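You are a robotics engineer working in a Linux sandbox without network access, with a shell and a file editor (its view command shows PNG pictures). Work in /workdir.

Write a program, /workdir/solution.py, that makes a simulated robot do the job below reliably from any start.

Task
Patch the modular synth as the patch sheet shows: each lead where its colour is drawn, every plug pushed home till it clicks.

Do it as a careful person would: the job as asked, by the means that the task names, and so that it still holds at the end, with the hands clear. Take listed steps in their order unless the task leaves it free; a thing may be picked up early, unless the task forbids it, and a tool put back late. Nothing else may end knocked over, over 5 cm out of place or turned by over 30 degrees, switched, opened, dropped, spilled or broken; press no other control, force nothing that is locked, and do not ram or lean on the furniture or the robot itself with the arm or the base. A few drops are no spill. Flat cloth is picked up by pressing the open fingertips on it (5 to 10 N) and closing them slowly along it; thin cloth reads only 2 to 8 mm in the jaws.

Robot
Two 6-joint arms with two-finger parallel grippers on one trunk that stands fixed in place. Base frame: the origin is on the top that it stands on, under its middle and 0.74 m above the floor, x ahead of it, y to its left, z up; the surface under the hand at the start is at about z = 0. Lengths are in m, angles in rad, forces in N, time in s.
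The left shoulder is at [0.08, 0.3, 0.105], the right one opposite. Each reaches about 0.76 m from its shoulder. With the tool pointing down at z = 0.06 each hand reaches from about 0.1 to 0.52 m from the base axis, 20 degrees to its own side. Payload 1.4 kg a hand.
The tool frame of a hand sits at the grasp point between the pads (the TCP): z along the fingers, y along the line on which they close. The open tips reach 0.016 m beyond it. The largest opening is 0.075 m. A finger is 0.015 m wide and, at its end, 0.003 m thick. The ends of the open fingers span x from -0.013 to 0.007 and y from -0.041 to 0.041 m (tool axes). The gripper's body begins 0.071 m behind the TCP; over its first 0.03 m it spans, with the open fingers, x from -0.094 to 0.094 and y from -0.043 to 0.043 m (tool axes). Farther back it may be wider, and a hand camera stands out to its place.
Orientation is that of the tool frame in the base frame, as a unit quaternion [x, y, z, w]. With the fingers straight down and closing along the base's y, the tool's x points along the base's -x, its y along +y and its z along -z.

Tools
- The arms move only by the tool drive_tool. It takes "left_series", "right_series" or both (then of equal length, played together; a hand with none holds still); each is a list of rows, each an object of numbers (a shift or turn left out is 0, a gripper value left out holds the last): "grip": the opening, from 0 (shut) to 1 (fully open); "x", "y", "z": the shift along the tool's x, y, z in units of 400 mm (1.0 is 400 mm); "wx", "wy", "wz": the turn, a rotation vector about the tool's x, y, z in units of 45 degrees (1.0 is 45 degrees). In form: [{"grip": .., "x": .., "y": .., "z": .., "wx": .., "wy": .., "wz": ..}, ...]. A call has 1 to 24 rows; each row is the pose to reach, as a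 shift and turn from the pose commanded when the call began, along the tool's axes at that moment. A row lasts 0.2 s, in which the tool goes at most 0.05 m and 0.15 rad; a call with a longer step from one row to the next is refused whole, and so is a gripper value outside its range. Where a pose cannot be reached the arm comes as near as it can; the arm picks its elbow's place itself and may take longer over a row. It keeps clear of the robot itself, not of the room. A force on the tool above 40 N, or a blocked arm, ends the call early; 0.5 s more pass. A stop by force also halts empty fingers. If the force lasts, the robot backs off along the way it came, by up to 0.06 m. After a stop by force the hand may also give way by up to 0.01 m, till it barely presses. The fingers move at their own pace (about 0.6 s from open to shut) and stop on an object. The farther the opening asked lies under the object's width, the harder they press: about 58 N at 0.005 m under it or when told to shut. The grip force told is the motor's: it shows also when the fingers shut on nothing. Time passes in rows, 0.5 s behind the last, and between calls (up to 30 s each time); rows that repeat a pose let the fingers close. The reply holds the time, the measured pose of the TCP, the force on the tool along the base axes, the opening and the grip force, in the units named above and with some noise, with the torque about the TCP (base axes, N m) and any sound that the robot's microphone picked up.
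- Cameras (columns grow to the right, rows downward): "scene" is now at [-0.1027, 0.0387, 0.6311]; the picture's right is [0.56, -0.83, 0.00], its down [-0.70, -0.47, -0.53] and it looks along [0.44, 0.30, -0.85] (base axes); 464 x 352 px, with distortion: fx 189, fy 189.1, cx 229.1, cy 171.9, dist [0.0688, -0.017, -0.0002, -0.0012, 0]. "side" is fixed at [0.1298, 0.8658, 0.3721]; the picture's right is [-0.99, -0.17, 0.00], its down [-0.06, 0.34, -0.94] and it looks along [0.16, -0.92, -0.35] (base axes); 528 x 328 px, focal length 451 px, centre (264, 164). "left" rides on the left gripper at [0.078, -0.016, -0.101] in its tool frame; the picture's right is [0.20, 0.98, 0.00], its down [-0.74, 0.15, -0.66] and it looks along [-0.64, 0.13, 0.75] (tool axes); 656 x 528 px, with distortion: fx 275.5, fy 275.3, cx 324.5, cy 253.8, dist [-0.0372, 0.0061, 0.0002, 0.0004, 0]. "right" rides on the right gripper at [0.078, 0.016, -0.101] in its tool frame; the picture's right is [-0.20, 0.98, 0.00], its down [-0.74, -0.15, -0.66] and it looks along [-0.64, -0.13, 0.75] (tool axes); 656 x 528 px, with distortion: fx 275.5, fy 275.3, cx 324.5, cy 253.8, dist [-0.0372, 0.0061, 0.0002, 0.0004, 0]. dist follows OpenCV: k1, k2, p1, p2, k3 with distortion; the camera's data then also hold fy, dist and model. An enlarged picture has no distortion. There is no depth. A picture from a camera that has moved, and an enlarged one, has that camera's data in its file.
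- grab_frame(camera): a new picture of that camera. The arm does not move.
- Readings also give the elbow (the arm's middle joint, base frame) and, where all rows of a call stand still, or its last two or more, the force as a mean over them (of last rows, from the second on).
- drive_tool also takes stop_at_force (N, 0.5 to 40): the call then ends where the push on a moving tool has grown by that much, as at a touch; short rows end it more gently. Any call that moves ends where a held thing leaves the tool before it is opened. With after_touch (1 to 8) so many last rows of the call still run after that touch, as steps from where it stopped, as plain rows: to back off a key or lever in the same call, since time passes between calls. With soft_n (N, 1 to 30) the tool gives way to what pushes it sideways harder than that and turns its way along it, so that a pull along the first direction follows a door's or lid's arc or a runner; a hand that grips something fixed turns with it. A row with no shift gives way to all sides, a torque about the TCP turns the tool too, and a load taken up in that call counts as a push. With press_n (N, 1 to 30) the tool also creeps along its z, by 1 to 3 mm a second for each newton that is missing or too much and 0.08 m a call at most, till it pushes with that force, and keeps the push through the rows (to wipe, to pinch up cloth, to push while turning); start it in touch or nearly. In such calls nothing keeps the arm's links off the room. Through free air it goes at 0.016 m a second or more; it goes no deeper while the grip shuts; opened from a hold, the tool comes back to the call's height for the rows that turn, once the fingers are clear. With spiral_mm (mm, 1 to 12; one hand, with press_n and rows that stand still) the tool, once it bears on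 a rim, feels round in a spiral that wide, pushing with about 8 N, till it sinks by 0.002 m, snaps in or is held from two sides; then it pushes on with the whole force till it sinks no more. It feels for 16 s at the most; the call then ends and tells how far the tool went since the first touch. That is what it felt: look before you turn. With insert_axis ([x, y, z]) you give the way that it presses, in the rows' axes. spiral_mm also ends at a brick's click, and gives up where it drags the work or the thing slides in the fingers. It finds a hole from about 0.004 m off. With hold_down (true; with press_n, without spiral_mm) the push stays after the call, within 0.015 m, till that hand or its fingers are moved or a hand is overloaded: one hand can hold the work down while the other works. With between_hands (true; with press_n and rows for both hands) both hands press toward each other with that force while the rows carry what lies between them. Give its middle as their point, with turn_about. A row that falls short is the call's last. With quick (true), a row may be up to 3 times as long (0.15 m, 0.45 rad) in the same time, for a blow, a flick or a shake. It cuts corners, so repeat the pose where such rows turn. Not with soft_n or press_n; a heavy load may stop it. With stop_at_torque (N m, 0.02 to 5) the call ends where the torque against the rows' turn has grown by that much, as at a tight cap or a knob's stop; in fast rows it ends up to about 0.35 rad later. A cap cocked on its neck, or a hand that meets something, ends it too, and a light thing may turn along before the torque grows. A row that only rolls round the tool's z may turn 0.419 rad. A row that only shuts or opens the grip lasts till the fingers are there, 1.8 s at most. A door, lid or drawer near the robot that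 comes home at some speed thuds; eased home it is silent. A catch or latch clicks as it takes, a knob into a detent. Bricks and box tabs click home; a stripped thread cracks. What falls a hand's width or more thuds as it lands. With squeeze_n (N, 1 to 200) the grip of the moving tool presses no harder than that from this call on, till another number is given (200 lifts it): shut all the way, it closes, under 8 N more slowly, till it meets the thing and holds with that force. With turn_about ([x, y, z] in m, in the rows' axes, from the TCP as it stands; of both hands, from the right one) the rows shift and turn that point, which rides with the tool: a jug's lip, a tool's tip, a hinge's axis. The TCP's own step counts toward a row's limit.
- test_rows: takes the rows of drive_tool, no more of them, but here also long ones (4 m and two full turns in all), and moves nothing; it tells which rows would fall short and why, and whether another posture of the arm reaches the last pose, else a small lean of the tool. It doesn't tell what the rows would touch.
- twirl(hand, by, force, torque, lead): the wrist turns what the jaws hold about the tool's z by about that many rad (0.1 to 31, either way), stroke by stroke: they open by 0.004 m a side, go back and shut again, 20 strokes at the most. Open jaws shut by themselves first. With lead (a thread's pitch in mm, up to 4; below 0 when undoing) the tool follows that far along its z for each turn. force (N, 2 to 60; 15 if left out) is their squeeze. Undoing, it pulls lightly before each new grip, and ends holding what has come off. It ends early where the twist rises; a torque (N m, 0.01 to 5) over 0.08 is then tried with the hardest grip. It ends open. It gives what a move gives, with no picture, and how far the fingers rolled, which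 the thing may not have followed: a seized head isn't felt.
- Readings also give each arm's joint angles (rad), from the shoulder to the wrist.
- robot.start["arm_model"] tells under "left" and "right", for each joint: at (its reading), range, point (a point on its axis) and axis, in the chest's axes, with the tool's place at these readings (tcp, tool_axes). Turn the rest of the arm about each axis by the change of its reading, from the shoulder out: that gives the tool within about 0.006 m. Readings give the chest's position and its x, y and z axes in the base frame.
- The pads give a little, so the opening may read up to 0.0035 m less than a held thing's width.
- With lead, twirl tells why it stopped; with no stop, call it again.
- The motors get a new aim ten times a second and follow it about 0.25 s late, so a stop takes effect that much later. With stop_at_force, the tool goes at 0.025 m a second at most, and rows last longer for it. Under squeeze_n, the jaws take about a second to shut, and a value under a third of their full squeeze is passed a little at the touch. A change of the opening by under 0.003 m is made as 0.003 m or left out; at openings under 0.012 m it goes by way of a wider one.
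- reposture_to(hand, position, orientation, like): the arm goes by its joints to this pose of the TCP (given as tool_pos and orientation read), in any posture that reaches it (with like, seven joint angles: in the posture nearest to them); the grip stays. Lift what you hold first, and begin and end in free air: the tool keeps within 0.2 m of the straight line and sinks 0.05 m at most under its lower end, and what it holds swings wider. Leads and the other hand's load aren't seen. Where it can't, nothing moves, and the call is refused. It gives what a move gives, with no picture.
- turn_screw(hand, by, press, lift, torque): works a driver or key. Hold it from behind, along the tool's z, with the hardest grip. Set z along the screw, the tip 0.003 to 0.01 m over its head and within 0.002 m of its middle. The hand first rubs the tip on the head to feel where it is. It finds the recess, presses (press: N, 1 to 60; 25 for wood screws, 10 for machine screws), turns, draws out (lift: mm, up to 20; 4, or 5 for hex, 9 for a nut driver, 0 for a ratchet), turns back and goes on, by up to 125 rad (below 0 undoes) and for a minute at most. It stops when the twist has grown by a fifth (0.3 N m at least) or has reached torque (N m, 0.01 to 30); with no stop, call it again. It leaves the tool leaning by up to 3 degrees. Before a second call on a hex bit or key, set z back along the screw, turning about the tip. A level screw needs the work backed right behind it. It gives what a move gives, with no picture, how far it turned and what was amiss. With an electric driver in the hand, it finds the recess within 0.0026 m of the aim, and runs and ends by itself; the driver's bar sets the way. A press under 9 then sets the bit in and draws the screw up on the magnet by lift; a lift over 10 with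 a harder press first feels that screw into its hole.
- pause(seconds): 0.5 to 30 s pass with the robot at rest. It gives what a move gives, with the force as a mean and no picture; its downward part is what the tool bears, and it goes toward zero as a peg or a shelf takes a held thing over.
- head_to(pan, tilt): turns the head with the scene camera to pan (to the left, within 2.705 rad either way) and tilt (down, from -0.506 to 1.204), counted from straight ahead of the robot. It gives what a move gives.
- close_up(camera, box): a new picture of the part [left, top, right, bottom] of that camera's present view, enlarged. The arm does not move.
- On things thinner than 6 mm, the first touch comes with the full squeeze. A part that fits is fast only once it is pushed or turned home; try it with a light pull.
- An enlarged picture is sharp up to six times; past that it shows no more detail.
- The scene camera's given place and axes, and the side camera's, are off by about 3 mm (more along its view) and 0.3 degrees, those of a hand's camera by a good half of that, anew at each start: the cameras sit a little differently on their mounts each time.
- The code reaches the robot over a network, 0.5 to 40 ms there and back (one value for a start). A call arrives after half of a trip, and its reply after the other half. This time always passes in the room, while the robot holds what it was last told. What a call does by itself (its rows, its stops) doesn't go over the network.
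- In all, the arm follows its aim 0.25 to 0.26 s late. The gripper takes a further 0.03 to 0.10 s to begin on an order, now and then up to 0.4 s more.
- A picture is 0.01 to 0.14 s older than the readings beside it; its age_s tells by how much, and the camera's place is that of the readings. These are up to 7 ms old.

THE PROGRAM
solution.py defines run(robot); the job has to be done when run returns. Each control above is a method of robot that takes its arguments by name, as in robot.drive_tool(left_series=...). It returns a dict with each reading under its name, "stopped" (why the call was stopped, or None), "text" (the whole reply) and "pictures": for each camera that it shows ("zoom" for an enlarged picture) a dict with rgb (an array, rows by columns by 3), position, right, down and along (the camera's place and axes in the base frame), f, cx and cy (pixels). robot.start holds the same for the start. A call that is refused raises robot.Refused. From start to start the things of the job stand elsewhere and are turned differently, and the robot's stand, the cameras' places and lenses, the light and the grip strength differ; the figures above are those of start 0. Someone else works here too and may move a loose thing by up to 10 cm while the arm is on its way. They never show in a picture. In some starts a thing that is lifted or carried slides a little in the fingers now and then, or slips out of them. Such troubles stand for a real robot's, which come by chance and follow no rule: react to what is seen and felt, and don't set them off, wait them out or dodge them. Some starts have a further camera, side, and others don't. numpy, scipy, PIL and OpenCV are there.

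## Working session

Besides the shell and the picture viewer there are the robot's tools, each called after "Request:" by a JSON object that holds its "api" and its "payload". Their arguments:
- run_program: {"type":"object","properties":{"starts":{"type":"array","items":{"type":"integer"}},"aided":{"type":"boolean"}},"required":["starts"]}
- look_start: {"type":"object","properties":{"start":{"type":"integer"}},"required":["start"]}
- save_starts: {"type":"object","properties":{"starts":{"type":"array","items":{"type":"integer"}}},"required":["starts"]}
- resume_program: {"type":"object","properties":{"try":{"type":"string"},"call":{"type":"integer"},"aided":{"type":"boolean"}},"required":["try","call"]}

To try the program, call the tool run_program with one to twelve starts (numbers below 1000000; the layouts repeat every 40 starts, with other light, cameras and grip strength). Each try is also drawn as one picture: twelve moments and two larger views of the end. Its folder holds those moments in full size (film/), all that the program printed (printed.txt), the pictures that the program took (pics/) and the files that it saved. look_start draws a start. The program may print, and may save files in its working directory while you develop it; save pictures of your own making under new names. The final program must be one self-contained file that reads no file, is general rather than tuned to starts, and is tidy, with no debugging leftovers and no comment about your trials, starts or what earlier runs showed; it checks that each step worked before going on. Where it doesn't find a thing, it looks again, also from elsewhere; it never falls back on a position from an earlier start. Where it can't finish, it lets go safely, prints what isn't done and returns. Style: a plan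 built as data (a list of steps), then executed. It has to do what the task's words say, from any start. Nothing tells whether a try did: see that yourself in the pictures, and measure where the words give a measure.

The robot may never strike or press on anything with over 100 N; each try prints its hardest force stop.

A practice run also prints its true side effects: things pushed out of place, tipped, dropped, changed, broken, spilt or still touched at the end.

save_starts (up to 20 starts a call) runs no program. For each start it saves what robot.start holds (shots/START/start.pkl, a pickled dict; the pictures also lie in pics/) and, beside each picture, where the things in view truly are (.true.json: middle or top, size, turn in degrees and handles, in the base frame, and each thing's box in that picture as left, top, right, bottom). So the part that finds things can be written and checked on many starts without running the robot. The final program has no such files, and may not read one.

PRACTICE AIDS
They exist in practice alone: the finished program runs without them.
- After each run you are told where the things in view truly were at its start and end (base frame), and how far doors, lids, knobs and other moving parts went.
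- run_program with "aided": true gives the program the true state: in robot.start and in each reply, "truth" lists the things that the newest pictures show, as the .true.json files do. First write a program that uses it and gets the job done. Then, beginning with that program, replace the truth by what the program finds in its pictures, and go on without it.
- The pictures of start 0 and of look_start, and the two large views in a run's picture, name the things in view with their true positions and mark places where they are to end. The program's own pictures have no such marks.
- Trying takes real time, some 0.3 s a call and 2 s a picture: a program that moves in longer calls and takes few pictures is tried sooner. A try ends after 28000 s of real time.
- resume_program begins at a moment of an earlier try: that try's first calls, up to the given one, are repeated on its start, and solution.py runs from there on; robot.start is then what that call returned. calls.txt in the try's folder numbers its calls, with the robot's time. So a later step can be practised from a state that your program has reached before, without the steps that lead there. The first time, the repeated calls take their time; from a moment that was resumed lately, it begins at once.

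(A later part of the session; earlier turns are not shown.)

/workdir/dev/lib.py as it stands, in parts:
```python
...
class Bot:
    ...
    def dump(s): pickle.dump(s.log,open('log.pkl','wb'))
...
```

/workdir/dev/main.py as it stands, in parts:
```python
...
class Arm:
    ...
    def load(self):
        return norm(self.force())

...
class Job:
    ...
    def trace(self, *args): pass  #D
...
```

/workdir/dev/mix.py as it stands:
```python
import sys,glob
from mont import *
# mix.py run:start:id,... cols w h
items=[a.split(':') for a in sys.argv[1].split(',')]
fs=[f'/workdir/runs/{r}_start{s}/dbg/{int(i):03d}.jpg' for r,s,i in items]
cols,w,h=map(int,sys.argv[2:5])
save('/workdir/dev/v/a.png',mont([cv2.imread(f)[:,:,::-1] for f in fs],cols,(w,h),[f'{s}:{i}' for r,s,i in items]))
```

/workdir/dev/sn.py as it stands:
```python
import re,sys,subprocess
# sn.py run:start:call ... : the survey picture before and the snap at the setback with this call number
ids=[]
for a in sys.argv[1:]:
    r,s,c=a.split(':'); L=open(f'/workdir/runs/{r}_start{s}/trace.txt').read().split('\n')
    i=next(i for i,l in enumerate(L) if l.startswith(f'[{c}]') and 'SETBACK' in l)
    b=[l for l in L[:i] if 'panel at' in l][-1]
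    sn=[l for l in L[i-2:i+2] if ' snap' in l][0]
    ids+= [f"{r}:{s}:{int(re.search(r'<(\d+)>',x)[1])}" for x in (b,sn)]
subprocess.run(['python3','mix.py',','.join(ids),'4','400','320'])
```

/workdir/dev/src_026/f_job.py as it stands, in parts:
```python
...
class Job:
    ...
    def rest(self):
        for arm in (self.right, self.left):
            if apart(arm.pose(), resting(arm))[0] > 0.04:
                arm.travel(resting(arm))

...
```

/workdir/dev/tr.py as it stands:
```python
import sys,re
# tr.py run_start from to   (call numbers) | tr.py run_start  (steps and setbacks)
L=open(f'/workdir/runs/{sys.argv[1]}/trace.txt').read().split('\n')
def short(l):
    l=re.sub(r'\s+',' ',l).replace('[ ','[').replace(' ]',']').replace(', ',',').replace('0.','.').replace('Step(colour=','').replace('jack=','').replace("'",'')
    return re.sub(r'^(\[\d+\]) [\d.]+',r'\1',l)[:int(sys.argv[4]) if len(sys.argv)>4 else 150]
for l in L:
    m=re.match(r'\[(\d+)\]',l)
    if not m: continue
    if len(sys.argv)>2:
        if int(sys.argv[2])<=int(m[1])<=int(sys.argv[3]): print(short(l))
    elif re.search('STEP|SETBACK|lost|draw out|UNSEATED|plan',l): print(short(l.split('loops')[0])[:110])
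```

```bash
cd /workdir/dev; for s in 78 228 75; do echo == $s; grep -E "plan|STEP|plugs blue|rake|draw out|SETBACK|UNHOOK" ../runs/055_start$s/trace.txt | sed -E 's/ +/ /g; s/Step\(colour=//; s/loops=.*//; s/the plug lay where.*/raked/' | cut -c1-170 | head -48; done
```

```text
== 78
[11] 9.7 plan ['oscillator pulse', 'filter in', 'filter out', 'filter cutoff', 'wobbler sine', 'output in', 'sequencer pitch', 'oscillator pitch']
[11] 9.7 STEP 'red', jack='oscillator pulse', 
[112] 125.8 STEP 'red', jack='filter in', 
[145] 158.0 SETBACK red filter in the left hand's camera doesn't show the red plug where it should be
[159] 175.3 STEP 'red', jack='filter in', 
[255] 270.7 STEP 'green', jack='filter out', 
[361] 382.7 STEP 'blue', jack='filter cutoff', 
[379] 393.9 <088> plugs blue [0.88, 0.87] [(([0.305, 0.133]), (66.0), ([ 0.05, 80. , 0. , 0. ])), (([0.338, 0.12 ]), (72.0), ([ 0.05, 80. , 0. , 0. ]))]
[454] 487.6 STEP 'blue', jack='wobbler sine', 
[470] 498.7 <105> plugs blue [0.89] [(([0.377, 0.14 ]), (-54.0), None)]
[470] 498.7 rake 0 [0.369 0.151 0.006] [-0.996 0.087 0. ] 0.024437350175816233 [ 0.371 0. -0.928] [0.075 0.997 0.03 ] 0.7805660913014674
[486] 524.6 SETBACK blue wobbler sine raked
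[499] 541.1 STEP 'blue', jack='wobbler sine', 
[503] 541.1 <112> plugs blue [0.78] [(([0.387, 0.125]), (-84.0), None)]
[503] 541.1 rake 1 [0.373 0.194 0.006] [-0.996 0.088 0. ] 0.024289803266413085 [ 0.479 -0.402 -0.781] [ 0.601 0.798 -0.042] 0.8917988118421564
[520] 565.7 SETBACK blue wobbler sine raked
[531] 580.2 STEP 'blue', jack='wobbler sine', 
[535] 580.2 <120> plugs blue [0.85] [(([0.387, 0.124]), (-90.0), None)]
[535] 580.2 rake 2 [0.374 0.209 0.006] [-0.996 0.088 0. ] 0.024556386496411897 [ 0.285 -0.239 -0.928] [-0.152 -0.968 0.202] 1.0592085426950133
[550] 602.1 SETBACK blue wobbler sine raked
[562] 615.5 STEP 'blue', jack='wobbler sine', 
[566] 615.5 <127> plugs blue [0.87, 0.51] [(([0.387, 0.123]), (-78.0), None)]
[566] 615.5 rake 3 [0.384 0.136 0.006] [-0.996 0.087 0. ] 0.008161352725309733 [ 0.625 0. -0.781] [-0.267 0.94 -0.214] 0.8897095714244967
[581] 637.4 SETBACK blue wobbler sine raked
[596] 653.5 STEP 'green', jack='output in', 
[696] 753.1 STEP 'yellow', jack='sequencer pitch', 
[791] 857.0 STEP 'yellow', jack='oscillator pitch', 
[902] 964.1 STEP 'blue', jack='wobbler sine', 
[906] 964.1 <202> plugs blue [0.64] [(([0.388, 0.116]), (-114.0), None)]
[906] 964.1 rake 1 [0.386 0.173 0.006] [-0.983 0.182 0. ] 0.024037664049011406 [ 0.285 -0.239 -0.928] [ 0.238 0.956 -0.173] 0.6880457017841395
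[920] 988.6 SETBACK blue wobbler sine raked
[932] 1003.7 STEP 'blue', jack='wobbler sine', 
[936] 1003.7 <209> plugs blue [0.54] [(([0.39 , 0.092]), (-90.0), None)]
[936] 1003.7 rake 1 [0.382 0.153 0.006] [-0.983 0.184 0. ] 0.024349911372865282 [ 0.625 0. -0.781] [-0.207 0.964 -0.166] 0.8648872882676556
[950] 1025.0 SETBACK blue wobbler sine raked
[964] 1042.4 STEP 'blue', jack='wobbler sine', 
[968] 1042.4 <216> plugs blue [0.68] [(([0.389, 0.103]), (-108.0), None)]
[968] 1042.4 rake 2 [0.388 0.199 0.006] [-0.983 0.183 0. ] 0.02683857015694184 [ 0.479 -0.402 -0.781] [ 0.347 0.903 -0.252] 0.7901077647475498
[982] 1065.7 SETBACK blue wobbler sine raked
[993] 1079.8 STEP 'blue', jack='wobbler sine', 
[997] 1079.8 <223> plugs blue [0.66] [(([0.389, 0.103]), (-108.0), None)]
[997] 1079.8 rake 3 [0.393 0.115 0.006] [-0.983 0.183 0. ] 0.006536107582211334 [ 0.371 0. -0.928] [0.158 0.985 0.063] 0.8280742062184007
[1014] 1105.3 SETBACK blue wobbler sine raked
[1032] 1122.0 STEP 'blue', jack='wobbler sine', 
[1036] 1122.0 <231> plugs blue [0.87] [(([0.389, 0.103]), (-108.0), None)]
[1036] 1122.0 rake 4 [0.383 0.156 0.006] [-0.983 0.183 0. ] 0.023854452856185662 [ 0.625 0. -0.781] [-0.207 0.964 -0.166] 0.783286500203257
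[1050] 1144.4 SETBACK blue wobbler sine raked
[1065] 1160.6 STEP 'blue', jack='wobbler sine', 
== 228
[11] 9.8 plan ['filter out', 'output in', 'filter cutoff', 'wobbler sine', 'sequencer pitch', 'oscillator pitch', 'oscillator pulse', 'filter in']
[11] 9.8 STEP 'green', jack='filter out', 
[32] 35.2 SETBACK green filter out something holds the left hand back
[47] 51.1 STEP 'green', jack='filter out', 
[68] 69.4 SETBACK green filter out something holds the left hand back
[88] 88.4 STEP 'green', jack='filter out', 
[92] 88.4 UNHOOK 0.05 0.0030579231158419633
[195] 203.0 STEP 'green', jack='output in', 
[280] 293.8 STEP 'blue', jack='filter cutoff', 
[299] 306.1 <053> plugs blue [0.91, 0.9] [(([0.31 , 0.075]), (60.0), ([ 0.05, 80. , 0. , 0. ])), (([0.344, 0.057]), (60.0), ([ 0.103, 80. , 0. , 0. ]))]
[374] 400.8 STEP 'blue', jack='wobbler sine', 
[388] 410.1 <070> plugs blue [0.66, 0.51] [(([0.425, 0.059]), (54.0), None)]
[388] 410.1 rake 0 [0.417 0.048 0.006] [-0.633 -0.774 0. ] 0.012180294530125877 [ 0.625 0. -0.781] [-0.539 0.723 -0.431] 0.8347312354837376
[402] 430.7 SETBACK blue wobbler sine raked
[424] 451.9 STEP 'blue', jack='wobbler sine', 
[428] 451.9 <077> plugs blue [0.55, 0.53] [(([0.439, 0.06 ]), (60.0), None)]
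[428] 451.9 rake 1 [0.423 0.035 0.006] [-0.631 -0.776 0. ] 0.024537835826208627 [ 0.625 0. -0.781] [-0.765 0.202 -0.612] 0.41181100585974983
[442] 473.4 SETBACK blue wobbler sine raked
[464] 494.5 STEP 'blue', jack='wobbler sine', 
[469] 494.5 <084> plugs blue [0.61, 0.52] [(([0.432, 0.058]), (60.0), ([ 1.102, 70. , -12. , 0. ]))]
[479] 511.1 SETBACK blue wobbler sine a pose is out of the left arm's reach
[499] 533.0 STEP 'blue', jack='wobbler sine', 
[504] 533.0 <088> plugs blue [0.62, 0.51] [(([0.432, 0.058]), (60.0), ([ 1.902, 70. , -12. , 0. ]))]
[514] 549.9 SETBACK blue wobbler sine a pose is out of the left arm's reach
[534] 571.4 STEP 'yellow', jack='sequencer pitch', 
[624] 664.0 STEP 'yellow', jack='oscillator pitch', 
[707] 754.3 STEP 'red', jack='oscillator pulse', 
[804] 861.9 STEP 'red', jack='filter in', 
[901] 962.5 STEP 'blue', jack='wobbler sine', 
[905] 962.5 <166> plugs blue [0.61, 0.54] [(([0.431, 0.063]), (54.0), None)]
[905] 962.5 rake 1 [0.41 0.041 0.006] [-0.661 -0.751 0. ] 0.02479131220183982 [ 0.625 0. -0.781] [-0.756 0.249 -0.605] 0.919145093937576
[919] 984.4 SETBACK blue wobbler sine raked
[941] 1005.0 STEP 'blue', jack='wobbler sine', 
[945] 1005.0 <173> plugs blue [0.58, 0.54] [(([0.434, 0.064]), (54.0), None)]
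[945] 1005.0 rake 2 [0.415 0.04 0.006] [-0.661 -0.75 0. ] 0.025081786122676232 [ 0.625 0. -0.781] [-0.756 0.25 -0.605] 0.6874957805127624
[959] 1026.4 SETBACK blue wobbler sine raked
[981] 1047.2 STEP 'blue', jack='wobbler sine', 
[985] 1047.2 <180> plugs blue [0.54, 0.52] [(([0.419, 0.167]), (-24.0), None)]
[985] 1047.2 rake 1 [0.368 0.179 0.006] [-0.986 0.165 0. ] 0.03956020415183119 [ 0.625 0. -0.781] [-0.101 -0.992 -0.081] 1.3285811716988554
[998] 1068.3 SETBACK blue wobbler sine raked
[1011] 1082.8 STEP 'blue', jack='wobbler sine', 
[1015] 1082.8 <187> plugs blue [0.53, 0.53] [(([0.419, 0.167]), (-24.0), None)]
[1015] 1082.8 rake 2 [0.365 0.177 0.006] [-0.986 0.165 0. ] 0.042221707015298746 [ 0.625 0. -0.781] [-0.101 -0.992 -0.081] 1.5104702267493004
[1028] 1103.8 SETBACK blue wobbler sine raked
[1045] 1118.3 STEP 'blue', jack='wobbler sine', 
[1049] 1118.3 <195> plugs blue [0.63, 0.55] [(([0.434, 0.063]), (54.0), None)]
[1049] 1118.3 rake 3 [0.426 0.052 0.006] [-0.664 -0.748 0. ] 0.01133419348135258 [ 0.625 0. -0.781] [-0.755 0.254 -0.604] 0.6167756572672012
[1064] 1140.7 SETBACK blue wobbler sine raked
== 75
[11] 9.7 plan ['filter out', 'filter cutoff', 'wobbler sine', 'output in', 'sequencer pitch', 'oscillator pitch', 'oscillator pulse', 'filter in']
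[11] 9.7 STEP 'green', jack='filter out', 
[93] 108.5 STEP 'blue', jack='filter cutoff', 
[109] 117.9 <022> plugs blue [0.88, 0.88] [(([0.298, 0.159]), (84.0), ([ 0.05, 80. , 0. , 0. ])), (([0.336, 0.155]), (84.0), ([ 0.168, 80. , -12. , 0. ]))]
[202] 225.3 STEP 'blue', jack='wobbler sine', 
[217] 234.7 <047> plugs blue [0.81, 0.61, 0.55] [(([0.312, 0.156]), (-126.0), ([ 1.1, -105. , 0. , 0. ]))]
[228] 250.2 SETBACK blue wobbler sine the left hand's camera doesn't show the blue plug where it should be
[243] 269.7 STEP 'blue', jack='wobbler sine', 
[247] 269.7 <053> plugs blue [0.91] [(([0.371, 0.135]), (-72.0), None)]
[247] 269.7 rake 1 [0.352 0.193 0.006] [-0.997 0.084 0. ] 0.029195597842171184 [ 0.285 -0.239 -0.928] [-0.148 -0.968 0.204] 1.240794395394925
[262] 290.0 SETBACK blue wobbler sine raked
[274] 303.1 STEP 'blue', jack='wobbler sine', 
[278] 303.1 <060> plugs blue [0.9] [(([0.374, 0.156]), (-90.0), None)]
[278] 303.1 rake 1 [0.359 0.215 0.006] [-0.996 0.085 0. ] 0.02385899762076449 [ 0.371 0. -0.928] [-0.073 -0.997 -0.029] 1.1644094418196216
[293] 323.7 SETBACK blue wobbler sine raked
[305] 337.0 STEP 'blue', jack='wobbler sine', 
[309] 337.0 <067> plugs blue [0.68, 0.56] [(([0.369, 0.179]), (-48.0), None)]
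[309] 337.0 rake 0 [0.36 0.189 0.006] [-0.996 0.084 0. ] 0.020860333836448974 [ 0.625 0. -0.781] [-0.373 -0.879 -0.298] 1.0521647753540995
[324] 357.3 SETBACK blue wobbler sine raked
[337] 370.8 STEP 'green', jack='output in', 
[414] 457.4 STEP 'yellow', jack='sequencer pitch', 
[524] 579.1 STEP 'yellow', jack='oscillator pitch', 
[621] 683.7 STEP 'red', jack='oscillator pulse', 
[651] 715.3 draw out [0.25 0.24 0.006]
[731] 804.4 STEP 'red', jack='filter in', 
[841] 916.8 STEP 'blue', jack='wobbler sine', 
[846] 916.8 <173> plugs blue [0.89, 0.51] [(([0.316, 0.158]), (180.0), ([ 1.831, 128. , -12. , 0. ]))]
[862] 939.0 SETBACK blue wobbler sine the left arm was stopped: stopped in row 4 (left hand): the force on the tool passed its limit at 40 N (the readings are from after 
[877] 955.1 STEP 'blue', jack='wobbler sine', 
[881] 955.1 <178> plugs blue [0.89, 0.52] [(([0.316, 0.158]), (180.0), None)]
[881] 955.1 rake 1 [0.354 0.158 0.006] [-0.997 0.081 0. ] 0.024448244578956266 [ 0.371 0. -0.928] [0.501 0.842 0.201] 0.9871180890300686
[896] 979.9 SETBACK blue wobbler sine raked
[909] 996.5 STEP 'blue', jack='wobbler sine', 
[914] 996.5 <185> plugs blue [0.85, 0.52] [(([0.31 , 0.179]), (168.0), ([ 1.973, 128. , -12. , 0. ]))]
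[924] 1011.2 SETBACK blue wobbler sine the left hand's opening reads 1.1 mm: it has no proper hold
[940] 1027.4 STEP 'blue', jack='wobbler sine', 
[944] 1027.4 <190> plugs blue [0.87] [(([0.312, 0.165]), (180.0), None)]
[944] 1027.4 rake 3 [0.325 0.165 0.006] [-0.996 0.084 0. ] 0.05378326989118869 [ 0.371 0. -0.928] [0.504 0.84 0.201] 1.638117070699923
[960] 1051.3 SETBACK blue wobbler sine raked
[977] 1067.8 STEP 'blue', jack='wobbler sine', 
[981] 1067.8 <198> plugs blue [0.82] [(([0.311, 0.182]), (168.0), None)]
[981] 1067.8 rake 1 [0.355 0.169 0.006] [-0.997 0.083 0. ] 0.02422180764714807 [ 0.285 0.239 -0.928] [0.502 0.788 0.356] 0.9031296942282545
[997] 1093.4 SETBACK blue wobbler sine raked
[1010] 1110.3 STEP 'blue', jack='wobbler sine', 
[1015] 1110.3 <205> plugs blue [0.89] [(([0.305, 0.206]), (96.0), ([ 0.218, 90. , -12. , 0. ]))]
```

```bash
cd /workdir/dev; python3 tr.py 055_start78 361 490 120 | grep "<" | cut -c1-100; python3 mix.py 055:78:87,055:78:88,055:78:104,055:78:105,055:78:111,055:78:119,055:78:126,055:78:201,055:228:52,055:228:69,055:228:70,055:75:46 4 440 340 && echo ok
```

```text
[374] <087> panel at [.439 .147 .075] -5.1
[379] <088> plugs blue [.88,.87] [(([.305,.133]),(66.0),([.05,8. ,. ,.])),(([.338,.12]),(72.0),([.05
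[386] <089> watch left .75 .97 [3.3 -1.4 5.6] [4. -1. -5.] in tool [9.1 43.7 67.6]
[389] <090> watch left .84 .96 [1.7 2.9 -.4] [-1. 1. -1.] in tool [14.6 -2.5 35.4]
[407] <091> watch right .78 .85 [3.5 -.1 3.3] [. -. .] in tool [-11.1 6. 71.5]
[409] <092> watch right .76 .86 [1.9 -.2 -1.4] [. -. .] in tool [3.5 -2.9 42.3]
[411] <093> watch right .76 .86 [.574 .362 -.523] [. -. .] in tool [.2 -.5 2.8]
[422] <094> watch left .79 1.0 [8.1 3.3 -3.5] [-2. -1. 3.] in tool [42.7 .6 51.6]
[424] <095> watch left .81 1.0 [-1.2 -1.9 4.] [-1. -. 1.] in tool [15.4 -5.6 36.4]
[426] <096> watch left .85 1.0 [-.518 -1.421 1.424] [. . -1.] in tool [.6 -1.8 28.3]
[428] <097> snap
[440] <098> in hand .8 [1.8 .5 28.9] [.02 . 1.] tip [-1.4 .6 54.5]
[442] <099> in hand .98 [1.7 .1 29.] [.02 . 1.] tip [-.5 2.7 22.4]
[444] <100> in hand .87 [1.5 .2 28.8] [.02 -. 1.] tip [-1.3 .5 8.4]
[446] <101> in hand 1.0 [1.8 -. 29.1] [.02 -. 1.] tip [-.7 .7 -4.4]
[448] <102> in hand 1.0 [1.8 .2 29.] [.02 . 1.] tip [-.7 .6 -8.8]
[450] <103> in hand .89 [1.7 -.2 29.] [.019 -. 1.] tip [.1 .3 -14.5]
[467] <104> panel at [.439 .147 .075] -5.0
[470] <105> plugs blue [.89] [(([.377,.14]),(-54.0),None)]
[477] <106> watch left .28 .41 [3.5 -9.2 11.1] [21. 15. -8.] in tool [-15. 7.1 69.8]
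[479] <107> snap
[482] <108> snap
[485] <109> snap
[487] <110> snap
ok
```

View /workdir/dev/v/a.png

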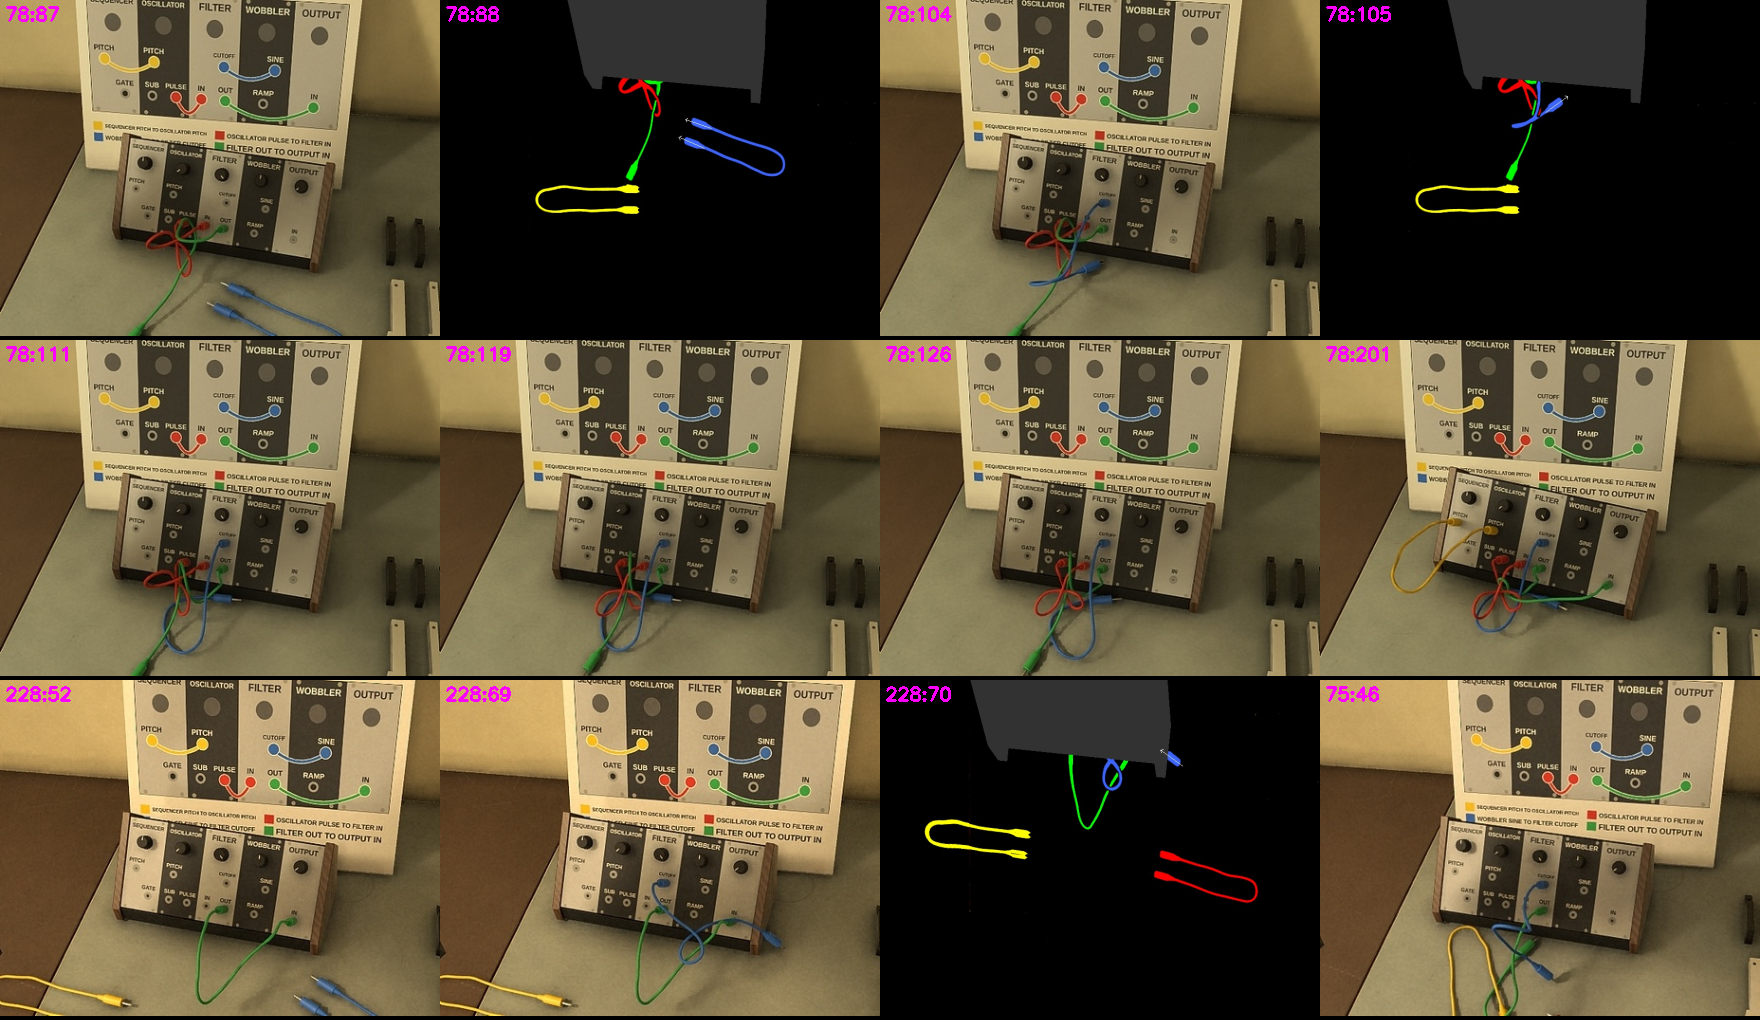

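```bash
cd /workdir/dev; cat > tw.py <<'E'
import glob,re,sys,numpy as np,pickle
rows=[]
for d in sorted(glob.glob('/workdir/runs/0*_start*/trace.txt')):
    run=d.split('/')[-2]
    if run[:3] not in sys.argv[1].split(','): continue
    L=open(d).read().split('\n')
    steps=[];cur=None
    for l in L:
        if 'STEP' in l:
            m=re.search(r"colour='(\w+)', jack='([\w ]+)'",l); cur=dict(c=m[1],j=m[2],ok=True,draw=False,pl=None,panel=None,rake=False,call=l.split()[0]); steps.append(cur)
        elif cur is None: continue
        elif 'SETBACK' in l: cur['ok']=False
        elif 'draw out' in l: cur['draw']=True
        elif ' rake ' in l: cur['rake']=True
        elif 'panel at' in l and cur['panel'] is None:
            m=re.search(r'<(\d+)> panel at \[([^\]]*)\] (\S+)',l); cur['panel']=list(map(float,m[2].split()[:2]))+[float(m[3])]; cur['pic']=int(m[1])
        elif ' plugs ' in l and cur['pl'] is None:
            pl=[]
            for m in re.finditer(r'\(\(\[([^\]]*)\]\), \(([-\d.]+)\), (None|\(\[([^\]]*)\]\))',l):
                pl.append((list(map(float,m[1].split(','))),float(m[2]),None if m[3]=='None' else list(map(float,m[4].split(',')))))
            cur['pl']=pl
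    for c in ('red','green','blue','yellow'):
        S=[s for s in steps if s['c']==c]
        ok=[i for i,s in enumerate(S) if s['ok']]
        if not ok or ok[0]+1>=len(S): continue
        f=S[ok[0]]; rest=S[ok[0]+1:]
        if not f['pl']: continue
        p=min(f['pl'],key=lambda p:p[2][0]-4*p[0][0] if p[2] else 9)
        s=rest[0]; q=s['pl'][0] if s['pl'] else None
        rows.append(dict(run=run,c=c,j=f['j'],head=p[1],skew=p[2][1] if p[2] else 0,xy=p[0],draw=f['draw'],q=q,panel=s['panel'],fails=sum(not x['ok'] for x in rest),rakes=sum(x['rake'] for x in rest),done=rest[-1]['ok'],pic=s.get('pic')))
pickle.dump(rows,open('tw.pkl','wb'))
from collections import defaultdict
G=defaultdict(list)
for r in rows:
    G[(r['c'],'skew+' if r['skew']>0 else 'skew-','draw' if r['draw'] else '-')].append(r)
for k in sorted(G):
    g=G[k]
    gap=[r['panel'][0]-r['q'][0][0] for r in g if r['q']]
    print(k,len(g),'heads',np.percentile([r['head'] for r in g],[0,50,100]),'gap',np.round(np.percentile(gap,[0,10,50]),3),'costly',sum(not r['q'] or not r['q'][2] or r['q'][2][0]>0.8 for r in g),'raked',sum(r['rakes']>0 for r in g),'fails',[r['fails'] for r in g if r['fails']],'undone',sum(not r['done'] for r in g))
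E
python3 tw.py 034,037,042,051,055
```

```text
('blue', 'skew+', '-') 24 heads [ 54.  87. 120.] gap [0.027 0.053 0.127] costly 12 raked 7 fails [2, 1, 2, 4, 1, 11, 9, 1, 11] undone 2
('blue', 'skew+', 'draw') 10 heads [ 60.  81. 108.] gap [0.169 0.175 0.195] costly 0 raked 0 fails [] undone 0
('blue', 'skew-', '-') 2 heads [30. 39. 48.] gap [0.096 0.105 0.143] costly 1 raked 0 fails [] undone 0
('green', 'skew+', '-') 7 heads [-132. -114.  -90.] gap [0.053 0.114 0.19 ] costly 1 raked 1 fails [3] undone 0
('green', 'skew+', 'draw') 2 heads [-150. -135. -120.] gap [0.069 0.078 0.112] costly 1 raked 0 fails [1] undone 0
('green', 'skew-', '-') 19 heads [-114.  -90.  -66.] gap [0.058 0.078 0.169] costly 3 raked 1 fails [2, 1, 1] undone 0
('green', 'skew-', 'draw') 7 heads [-120.  -84.  -72.] gap [0.154 0.155 0.164] costly 0 raked 1 fails [6, 2, 1] undone 0
('red', 'skew+', '-') 30 heads [ 54.  84. 120.] gap [0.122 0.159 0.197] costly 2 raked 0 fails [1, 1] undone 0
('red', 'skew+', 'draw') 4 heads [-174.   66.  102.] gap [0.143 0.147 0.169] costly 0 raked 0 fails [2] undone 0
('red', 'skew-', '-') 2 heads [-138.  -45.   48.] gap [0.15  0.157 0.186] costly 0 raked 0 fails [11] undone 1
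('yellow', 'skew+', '-') 14 heads [-126.  -96.  -84.] gap [0.153 0.229 0.246] costly 0 raked 0 fails [1] undone 0
('yellow', 'skew+', 'draw') 1 heads [174. 174. 174.] gap [0.171 0.171 0.171] costly 0 raked 0 fails [] undone 0
('yellow', 'skew-', '-') 20 heads [-108.  -78.  -60.] gap [0.139 0.198 0.246] costly 0 raked 0 fails [4] undone 0
('yellow', 'skew-', 'draw') 1 heads [-54. -54. -54.] gap [0.187 0.187 0.187] costly 0 raked 0 fails [] undone 0
```

```bash
cd /workdir/dev; python3 - <<'E'
import glob,re,pickle
from collections import Counter
n=0
for d in sorted(glob.glob('/workdir/runs/0*_start*/trace.txt')):
    run=d.split('/')[-2]
    if run[:3] not in ('034','037','042','051','055'): continue
    draw=None
    for l in open(d):
        if 'STEP' in l: draw=None
        if 'draw out' in l: draw=l.split()[0]; n+=1
        if 'SETBACK' in l and draw: print(run,draw,l.split()[0],' '.join(l.split()[3:])[:90])
print(n)
for r in pickle.load(open('tw.pkl','rb')):
    if r['draw'] or (r['c'] in('blue','green') ): 
        if r['draw']: print(r['run'],r['c'],r['head'],r['skew'],r['q'],r['panel'][:2],r['fails'],r['pic'])
E
```

```text
034_start15 [92] [121] green filter out the right hand's camera doesn't show the green plug where it should be
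034_start15 [235] [261] green filter out the right arm was stopped: stopped in row 5 (right hand): the arm was blo
034_start15 [1231] [1258] yellow sequencer pitch the right arm was stopped: stopped in row 5 (right hand): the arm w
034_start15 [1625] [1650] red oscillator pulse the right arm was stopped: stopped in row 5 (right hand): the arm was
034_start15 [1902] [1929] red filter in the right arm was stopped: stopped in row 3 (right hand): the arm was blocke
034_start15 [1987] [2013] red filter in the right arm was stopped: stopped in row 5 (right hand): the arm was blocke
034_start15 [2270] [2297] green filter out the right arm was stopped: stopped in row 5 (right hand): the arm was blo
034_start15 [2413] [2440] blue filter cutoff the right arm was stopped: stopped in row 6 (right hand): the arm was b
034_start15 [2559] [2582] blue filter cutoff the right arm was stopped: stopped in row 5 (right hand): the arm was b
034_start15 [2936] [2962] green output in the right arm was stopped: stopped in row 4 (right hand): the arm was bloc
034_start15 [3014] [3051] yellow sequencer pitch something holds the left hand back
034_start15 [3577] [3599] red oscillator pulse the right arm was stopped: stopped in row 4 (right hand): the arm was
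034_start15 [3656] [3682] red filter in the right arm was stopped: stopped in row 5 (right hand): the arm was blocke
034_start15 [4194] [4216] green output in the right arm was stopped: stopped in row 15 (right hand): the arm was blo
034_start15 [4270] [4295] green output in the right arm was stopped: stopped in row 15 (right hand): the arm was blo
034_start15 [4418] [4441] yellow sequencer pitch the right arm was stopped: stopped in row 15 (right hand): the arm 
034_start15 [4553] [4573] yellow oscillator pitch the right arm was stopped: stopped in row 16 (right hand): the arm
034_start17 [391] [398] blue filter cutoff something holds the left hand back
034_start17 [439] [446] blue filter cutoff something holds the left hand back
034_start19 [31] [38] green filter out something holds the left hand back
034_start20 [208] [212] green filter out something holds the left hand back
034_start23 [153] [159] blue filter cutoff something holds the left hand back
037_start15 [476] [489] blue wobbler sine something holds the left hand back
037_start15 [1063] [1103] red oscillator pulse something holds the left hand back
037_start15 [1157] [1196] red oscillator pulse the left arm was stopped: stopped in row 13 (right hand): the held th
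037_start15 [1245] [1288] red oscillator pulse something holds the left hand back
037_start28 [979] [982] green filter out something holds the left hand back
037_start28 [1234] [1237] green filter out something holds the left hand back
037_start28 [1312] [1315] green output in something holds the left hand back
051_start59 [33] [36] green filter out something holds the left hand back
051_start61 [216] [221] green filter out something holds the left hand back
051_start62 [33] [162] green filter out the plug didn't click
051_start62 [525] [645] yellow sequencer pitch the plug didn't click
051_start62 [685] [819] yellow sequencer pitch the plug didn't click
051_start62 [1104] [1108] red oscillator pulse something holds the left hand back
055_start71 [359] [371] blue filter cutoff the left arm was stopped: stopped in row 4 (left hand): the held thing 
75
042_start39 green -72.0 -55.0 ([0.262, 0.087], -108.0, [0.0, -55.0, 0.0, 0.0]) [0.426, 0.15] 0 98
042_start39 blue 96.0 90.0 ([0.155, 0.074], -168.0, [0.05, 80.0, 0.0, 0.0]) [0.426, 0.15] 0 81
042_start46 green -102.0 -65.0 ([0.27, 0.159], -138.0, [0.618, 108.0, 12.0, 0.0]) [0.427, 0.206] 0 92
042_start50 green -84.0 -55.0 ([0.277, 0.14], -126.0, [0.1, -65.0, 0.0, 0.0]) [0.432, 0.218] 6 66
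042_start52 blue 78.0 80.0 ([0.267, 0.175], 126.0, [0.168, 80.0, -12.0, 0.0]) [0.443, 0.137] 0 48
042_start55 red -174.0 128.0 ([0.28, 0.247], 102.0, [0.188, 80.0, -12.0, 0.0]) [0.423, 0.157] 2 226
042_start55 yellow 174.0 80.0 ([0.252, 0.095], -96.0, [0.289, -55.0, 0.0, 0.003]) [0.423, 0.157] 0 156
042_start57 blue 96.0 80.0 ([0.235, 0.04], 180.0, [0.1, 90.0, 0.0, 0.0]) [0.429, 0.15] 0 99
051_start108 blue 60.0 80.0 ([0.237, 0.231], 126.0, [0.05, 80.0, 0.0, 0.0]) [0.422, 0.196] 0 62
051_start28 blue 60.0 80.0 ([0.226, 0.129], -138.0, [0.05, 80.0, 0.0, 0.0]) [0.422, 0.2] 0 66
051_start59 red 102.0 80.0 ([0.242, 0.074], -84.0, [0.0, -55.0, 0.0, 0.0]) [0.423, 0.172] 0 99
051_start60 green -120.0 -55.0 ([0.236, 0.118], -120.0, [0.0, -55.0, 0.0, 0.0]) [0.432, 0.173] 0 136
051_start61 blue 84.0 80.0 ([0.157, 0.056], -132.0, [0.0, -55.0, 0.0, 0.0]) [0.424, 0.163] 0 91
051_start62 green -150.0 80.0 ([0.355, 0.122], -66.0, [1.367, -55.0, 24.0, 0.0]) [0.424, 0.192] 1 419
051_start63 blue 90.0 80.0 ([0.224, -0.003], -102.0, [0.0, -55.0, 0.0, 0.0]) [0.418, 0.175] 0 41
051_start64 green -96.0 -55.0 ([0.289, 0.173], -102.0, [0.029, -55.0, 0.0, 0.0]) [0.443, 0.172] 2 116
051_start68 blue 60.0 80.0 ([0.258, 0.194], 144.0, [0.418, 100.0, -12.0, 0.0]) [0.427, 0.199] 0 84
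055_start62 red 66.0 80.0 ([0.27, 0.08], -96.0, [0.0, -55.0, 0.0, 0.0]) [0.428, 0.193] 0 134
055_start62 green -78.0 -55.0 ([0.21, 0.12], -120.0, [0.0, -55.0, 0.0, 0.0]) [0.428, 0.193] 0 151
055_start62 yellow -54.0 -60.0 ([0.241, 0.268], -114.0, [0.112, 80.0, 0.0, 0.0]) [0.428, 0.193] 0 87
055_start70 blue 72.0 80.0 ([0.126, 0.108], -162.0, [0.05, 80.0, 0.0, 0.0]) [0.443, 0.153] 0 77
055_start71 green -72.0 -55.0 ([0.226, 0.141], -150.0, [0.05, 80.0, 0.0, 0.0]) [0.449, 0.145] 1 106
055_start72 blue 108.0 90.0 ([0.143, 0.039], -138.0, [0.0, -55.0, 0.0, 0.0]) [0.423, 0.216] 0 164
055_start74 green -120.0 90.0 ([0.278, 0.291], 60.0, [0.0, -55.0, 0.0, 0.0]) [0.434, 0.176] 0 71
055_start75 red 66.0 80.0 ([0.228, 0.21], 138.0, [0.1, 90.0, 0.0, 0.0]) [0.427, 0.19] 0 151
```

```bash
cd /workdir/dev; sed -i "s/xy=p\[0\],/xy=p[0],other=[o for o in f['pl'] if o is not p],fpanel=f['panel'],/" tw.py; python3 tw.py 034,037,042,051,055 >/dev/null; python3 - <<'E'
import pickle,numpy as np
R=[r for r in pickle.load(open('tw.pkl','rb')) if not r['draw'] and r['other']]
for r in R:
    r['g']=r['fpanel'][0]-r['other'][0][0][0]; r['bad']=not r['q'] or not r['q'][2] or r['q'][2][0]>0.8
for a,b in ((0,.1),(.1,.12),(.12,.14),(.14,.16),(.16,.18),(.18,.2),(.2,.22),(.22,.3)):
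    g=[r for r in R if a<=r['g']<b]
    print(a,b,len(g),sum(r['bad'] for r in g),[(c,sum(r['c']==c for r in g),sum(r['c']==c and r['bad'] for r in g)) for c in ('red','green','blue','yellow')])
E
python3 sn.py 051:59:36 051:61:221 034:19:38 034:20:212 034:23:159 051:62:1108; python3 tr.py 051_start59 28 37; python3 tr.py 051_start61 214 222
```

```text
0 0.1 11 7 [('red', 0, 0), ('green', 4, 1), ('blue', 7, 6), ('yellow', 0, 0)]
0.1 0.12 9 4 [('red', 0, 0), ('green', 4, 2), ('blue', 5, 2), ('yellow', 0, 0)]
0.12 0.14 15 4 [('red', 1, 0), ('green', 6, 0), ('blue', 8, 4), ('yellow', 0, 0)]
0.14 0.16 18 2 [('red', 1, 0), ('green', 10, 1), ('blue', 4, 1), ('yellow', 3, 0)]
0.16 0.18 1 0 [('red', 0, 0), ('green', 1, 0), ('blue', 0, 0), ('yellow', 0, 0)]
0.18 0.2 13 2 [('red', 3, 2), ('green', 0, 0), ('blue', 2, 0), ('yellow', 8, 0)]
0.2 0.22 15 0 [('red', 5, 0), ('green', 1, 0), ('blue', 0, 0), ('yellow', 9, 0)]
0.22 0.3 36 0 [('red', 22, 0), ('green', 0, 0), ('blue', 0, 0), ('yellow', 14, 0)]
[28] grip left 0 .01
[30] left [.269 .222 .078] err [.8,.4,.0] F [-.1,.0,-1.7] w .01
[33] left [.271 .223 .17] err [2.0,.3,.2] F [.7,.0,-2.9] w .01
[33] draw out [.275 .27 .006]
[33] route left 1 .107
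[34] left [.291 .226 .197] err [9.1,6.2,-7.7] F [2.2,1.4,-6.2] w .01
[35] <006> snap
[36] SETBACK green filter out something holds the left hand back
[37] <007> snap
[216] left [.277 .266 .172] err [2.4,2.2,2.4] F [1.1,1.0,-1.3] w .0099
[216] draw out [.21 .065 .006]
[216] route left 1 .084
[219] left [.292 .182 .217] err [6.9,7.4,-11.1] F [3.1,1.8,-6.2] w .0099
[220] <043> snap
[221] SETBACK green filter out something holds the left hand back
[222] <044> snap
```

View /workdir/dev/v/a.png

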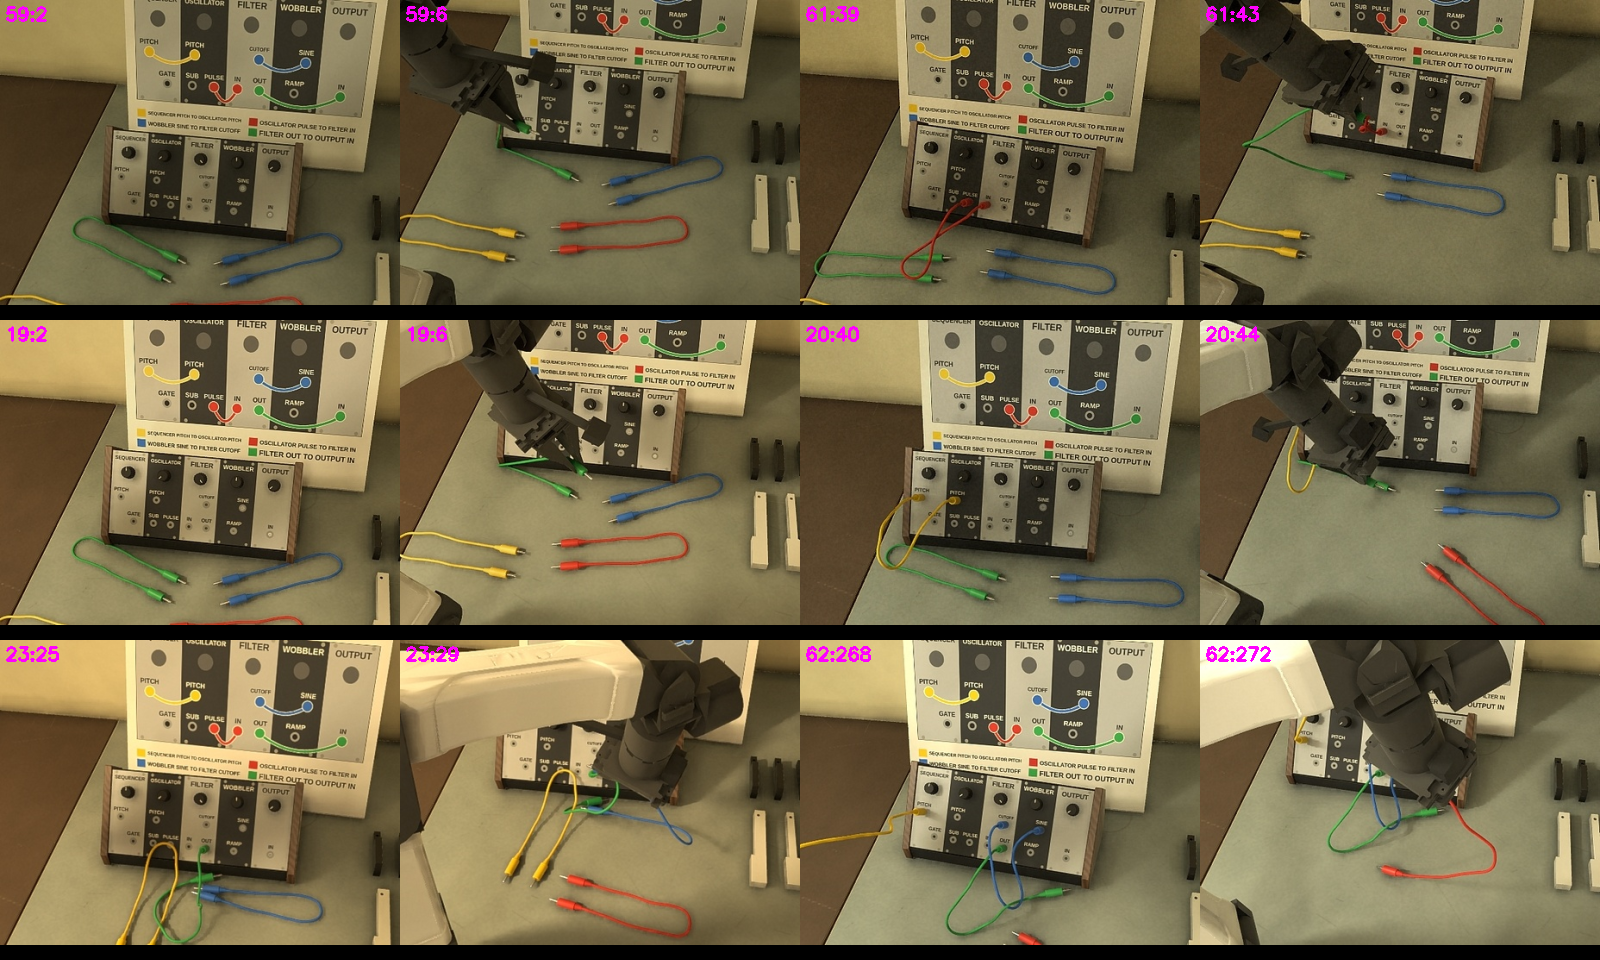

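```bash
cd /workdir/dev; python3 tr.py 055_start228 388 515 110 | grep "watch\|<.*plugs"; python3 mix.py 055:228:71,055:228:73,055:228:76,055:228:83,055:228:85,055:228:165,055:228:166,055:228:179,055:228:180,055:228:194,055:228:195,055:228:196 4 440 340 && echo ok
```

```text
[388] <070> plugs blue [.66,.51] [(([.425,.059]),(54.0),None)]
[394] <071> watch left .68 .98 [-22.8 -15.2 2.7] [-36. 26. -21.] in tool [5.1 -13. 48.4]
[396] <072> watch left .71 .9 [6.8 -1.2 -.9] [3. -4. 3.] in tool [.6 -14.5 37.9]
[428] <077> plugs blue [.55,.53] [(([.439,.06]),(6.0),None)]
[434] <078> watch left .61 .83 [-26.2 -2.3 4.1] [-31. 18. -17.] in tool [51.9 17.9 43.9]
[436] <079> watch left .77 .77 [1.5 1.6 -1.8] [9. -1. .] in tool [17.7 -1.7 34.3]
[469] <084> plugs blue [.61,.52] [(([.432,.058]),(6.0),([1.102,7. ,-12. ,.]))]
[476] <085> watch left .38 1.0 [-16.6 -15.2 7.3] [-39. 22. -25.] in tool [13. -33.8 66.6]
[504] <088> plugs blue [.62,.51] [(([.432,.058]),(6.0),([1.902,7. ,-12. ,.]))]
[511] <089> watch left .38 1.0 [-17.6 -17.7 7.1] [-39. 22. -25.] in tool [1.7 -27.6 6.4]
ok
```

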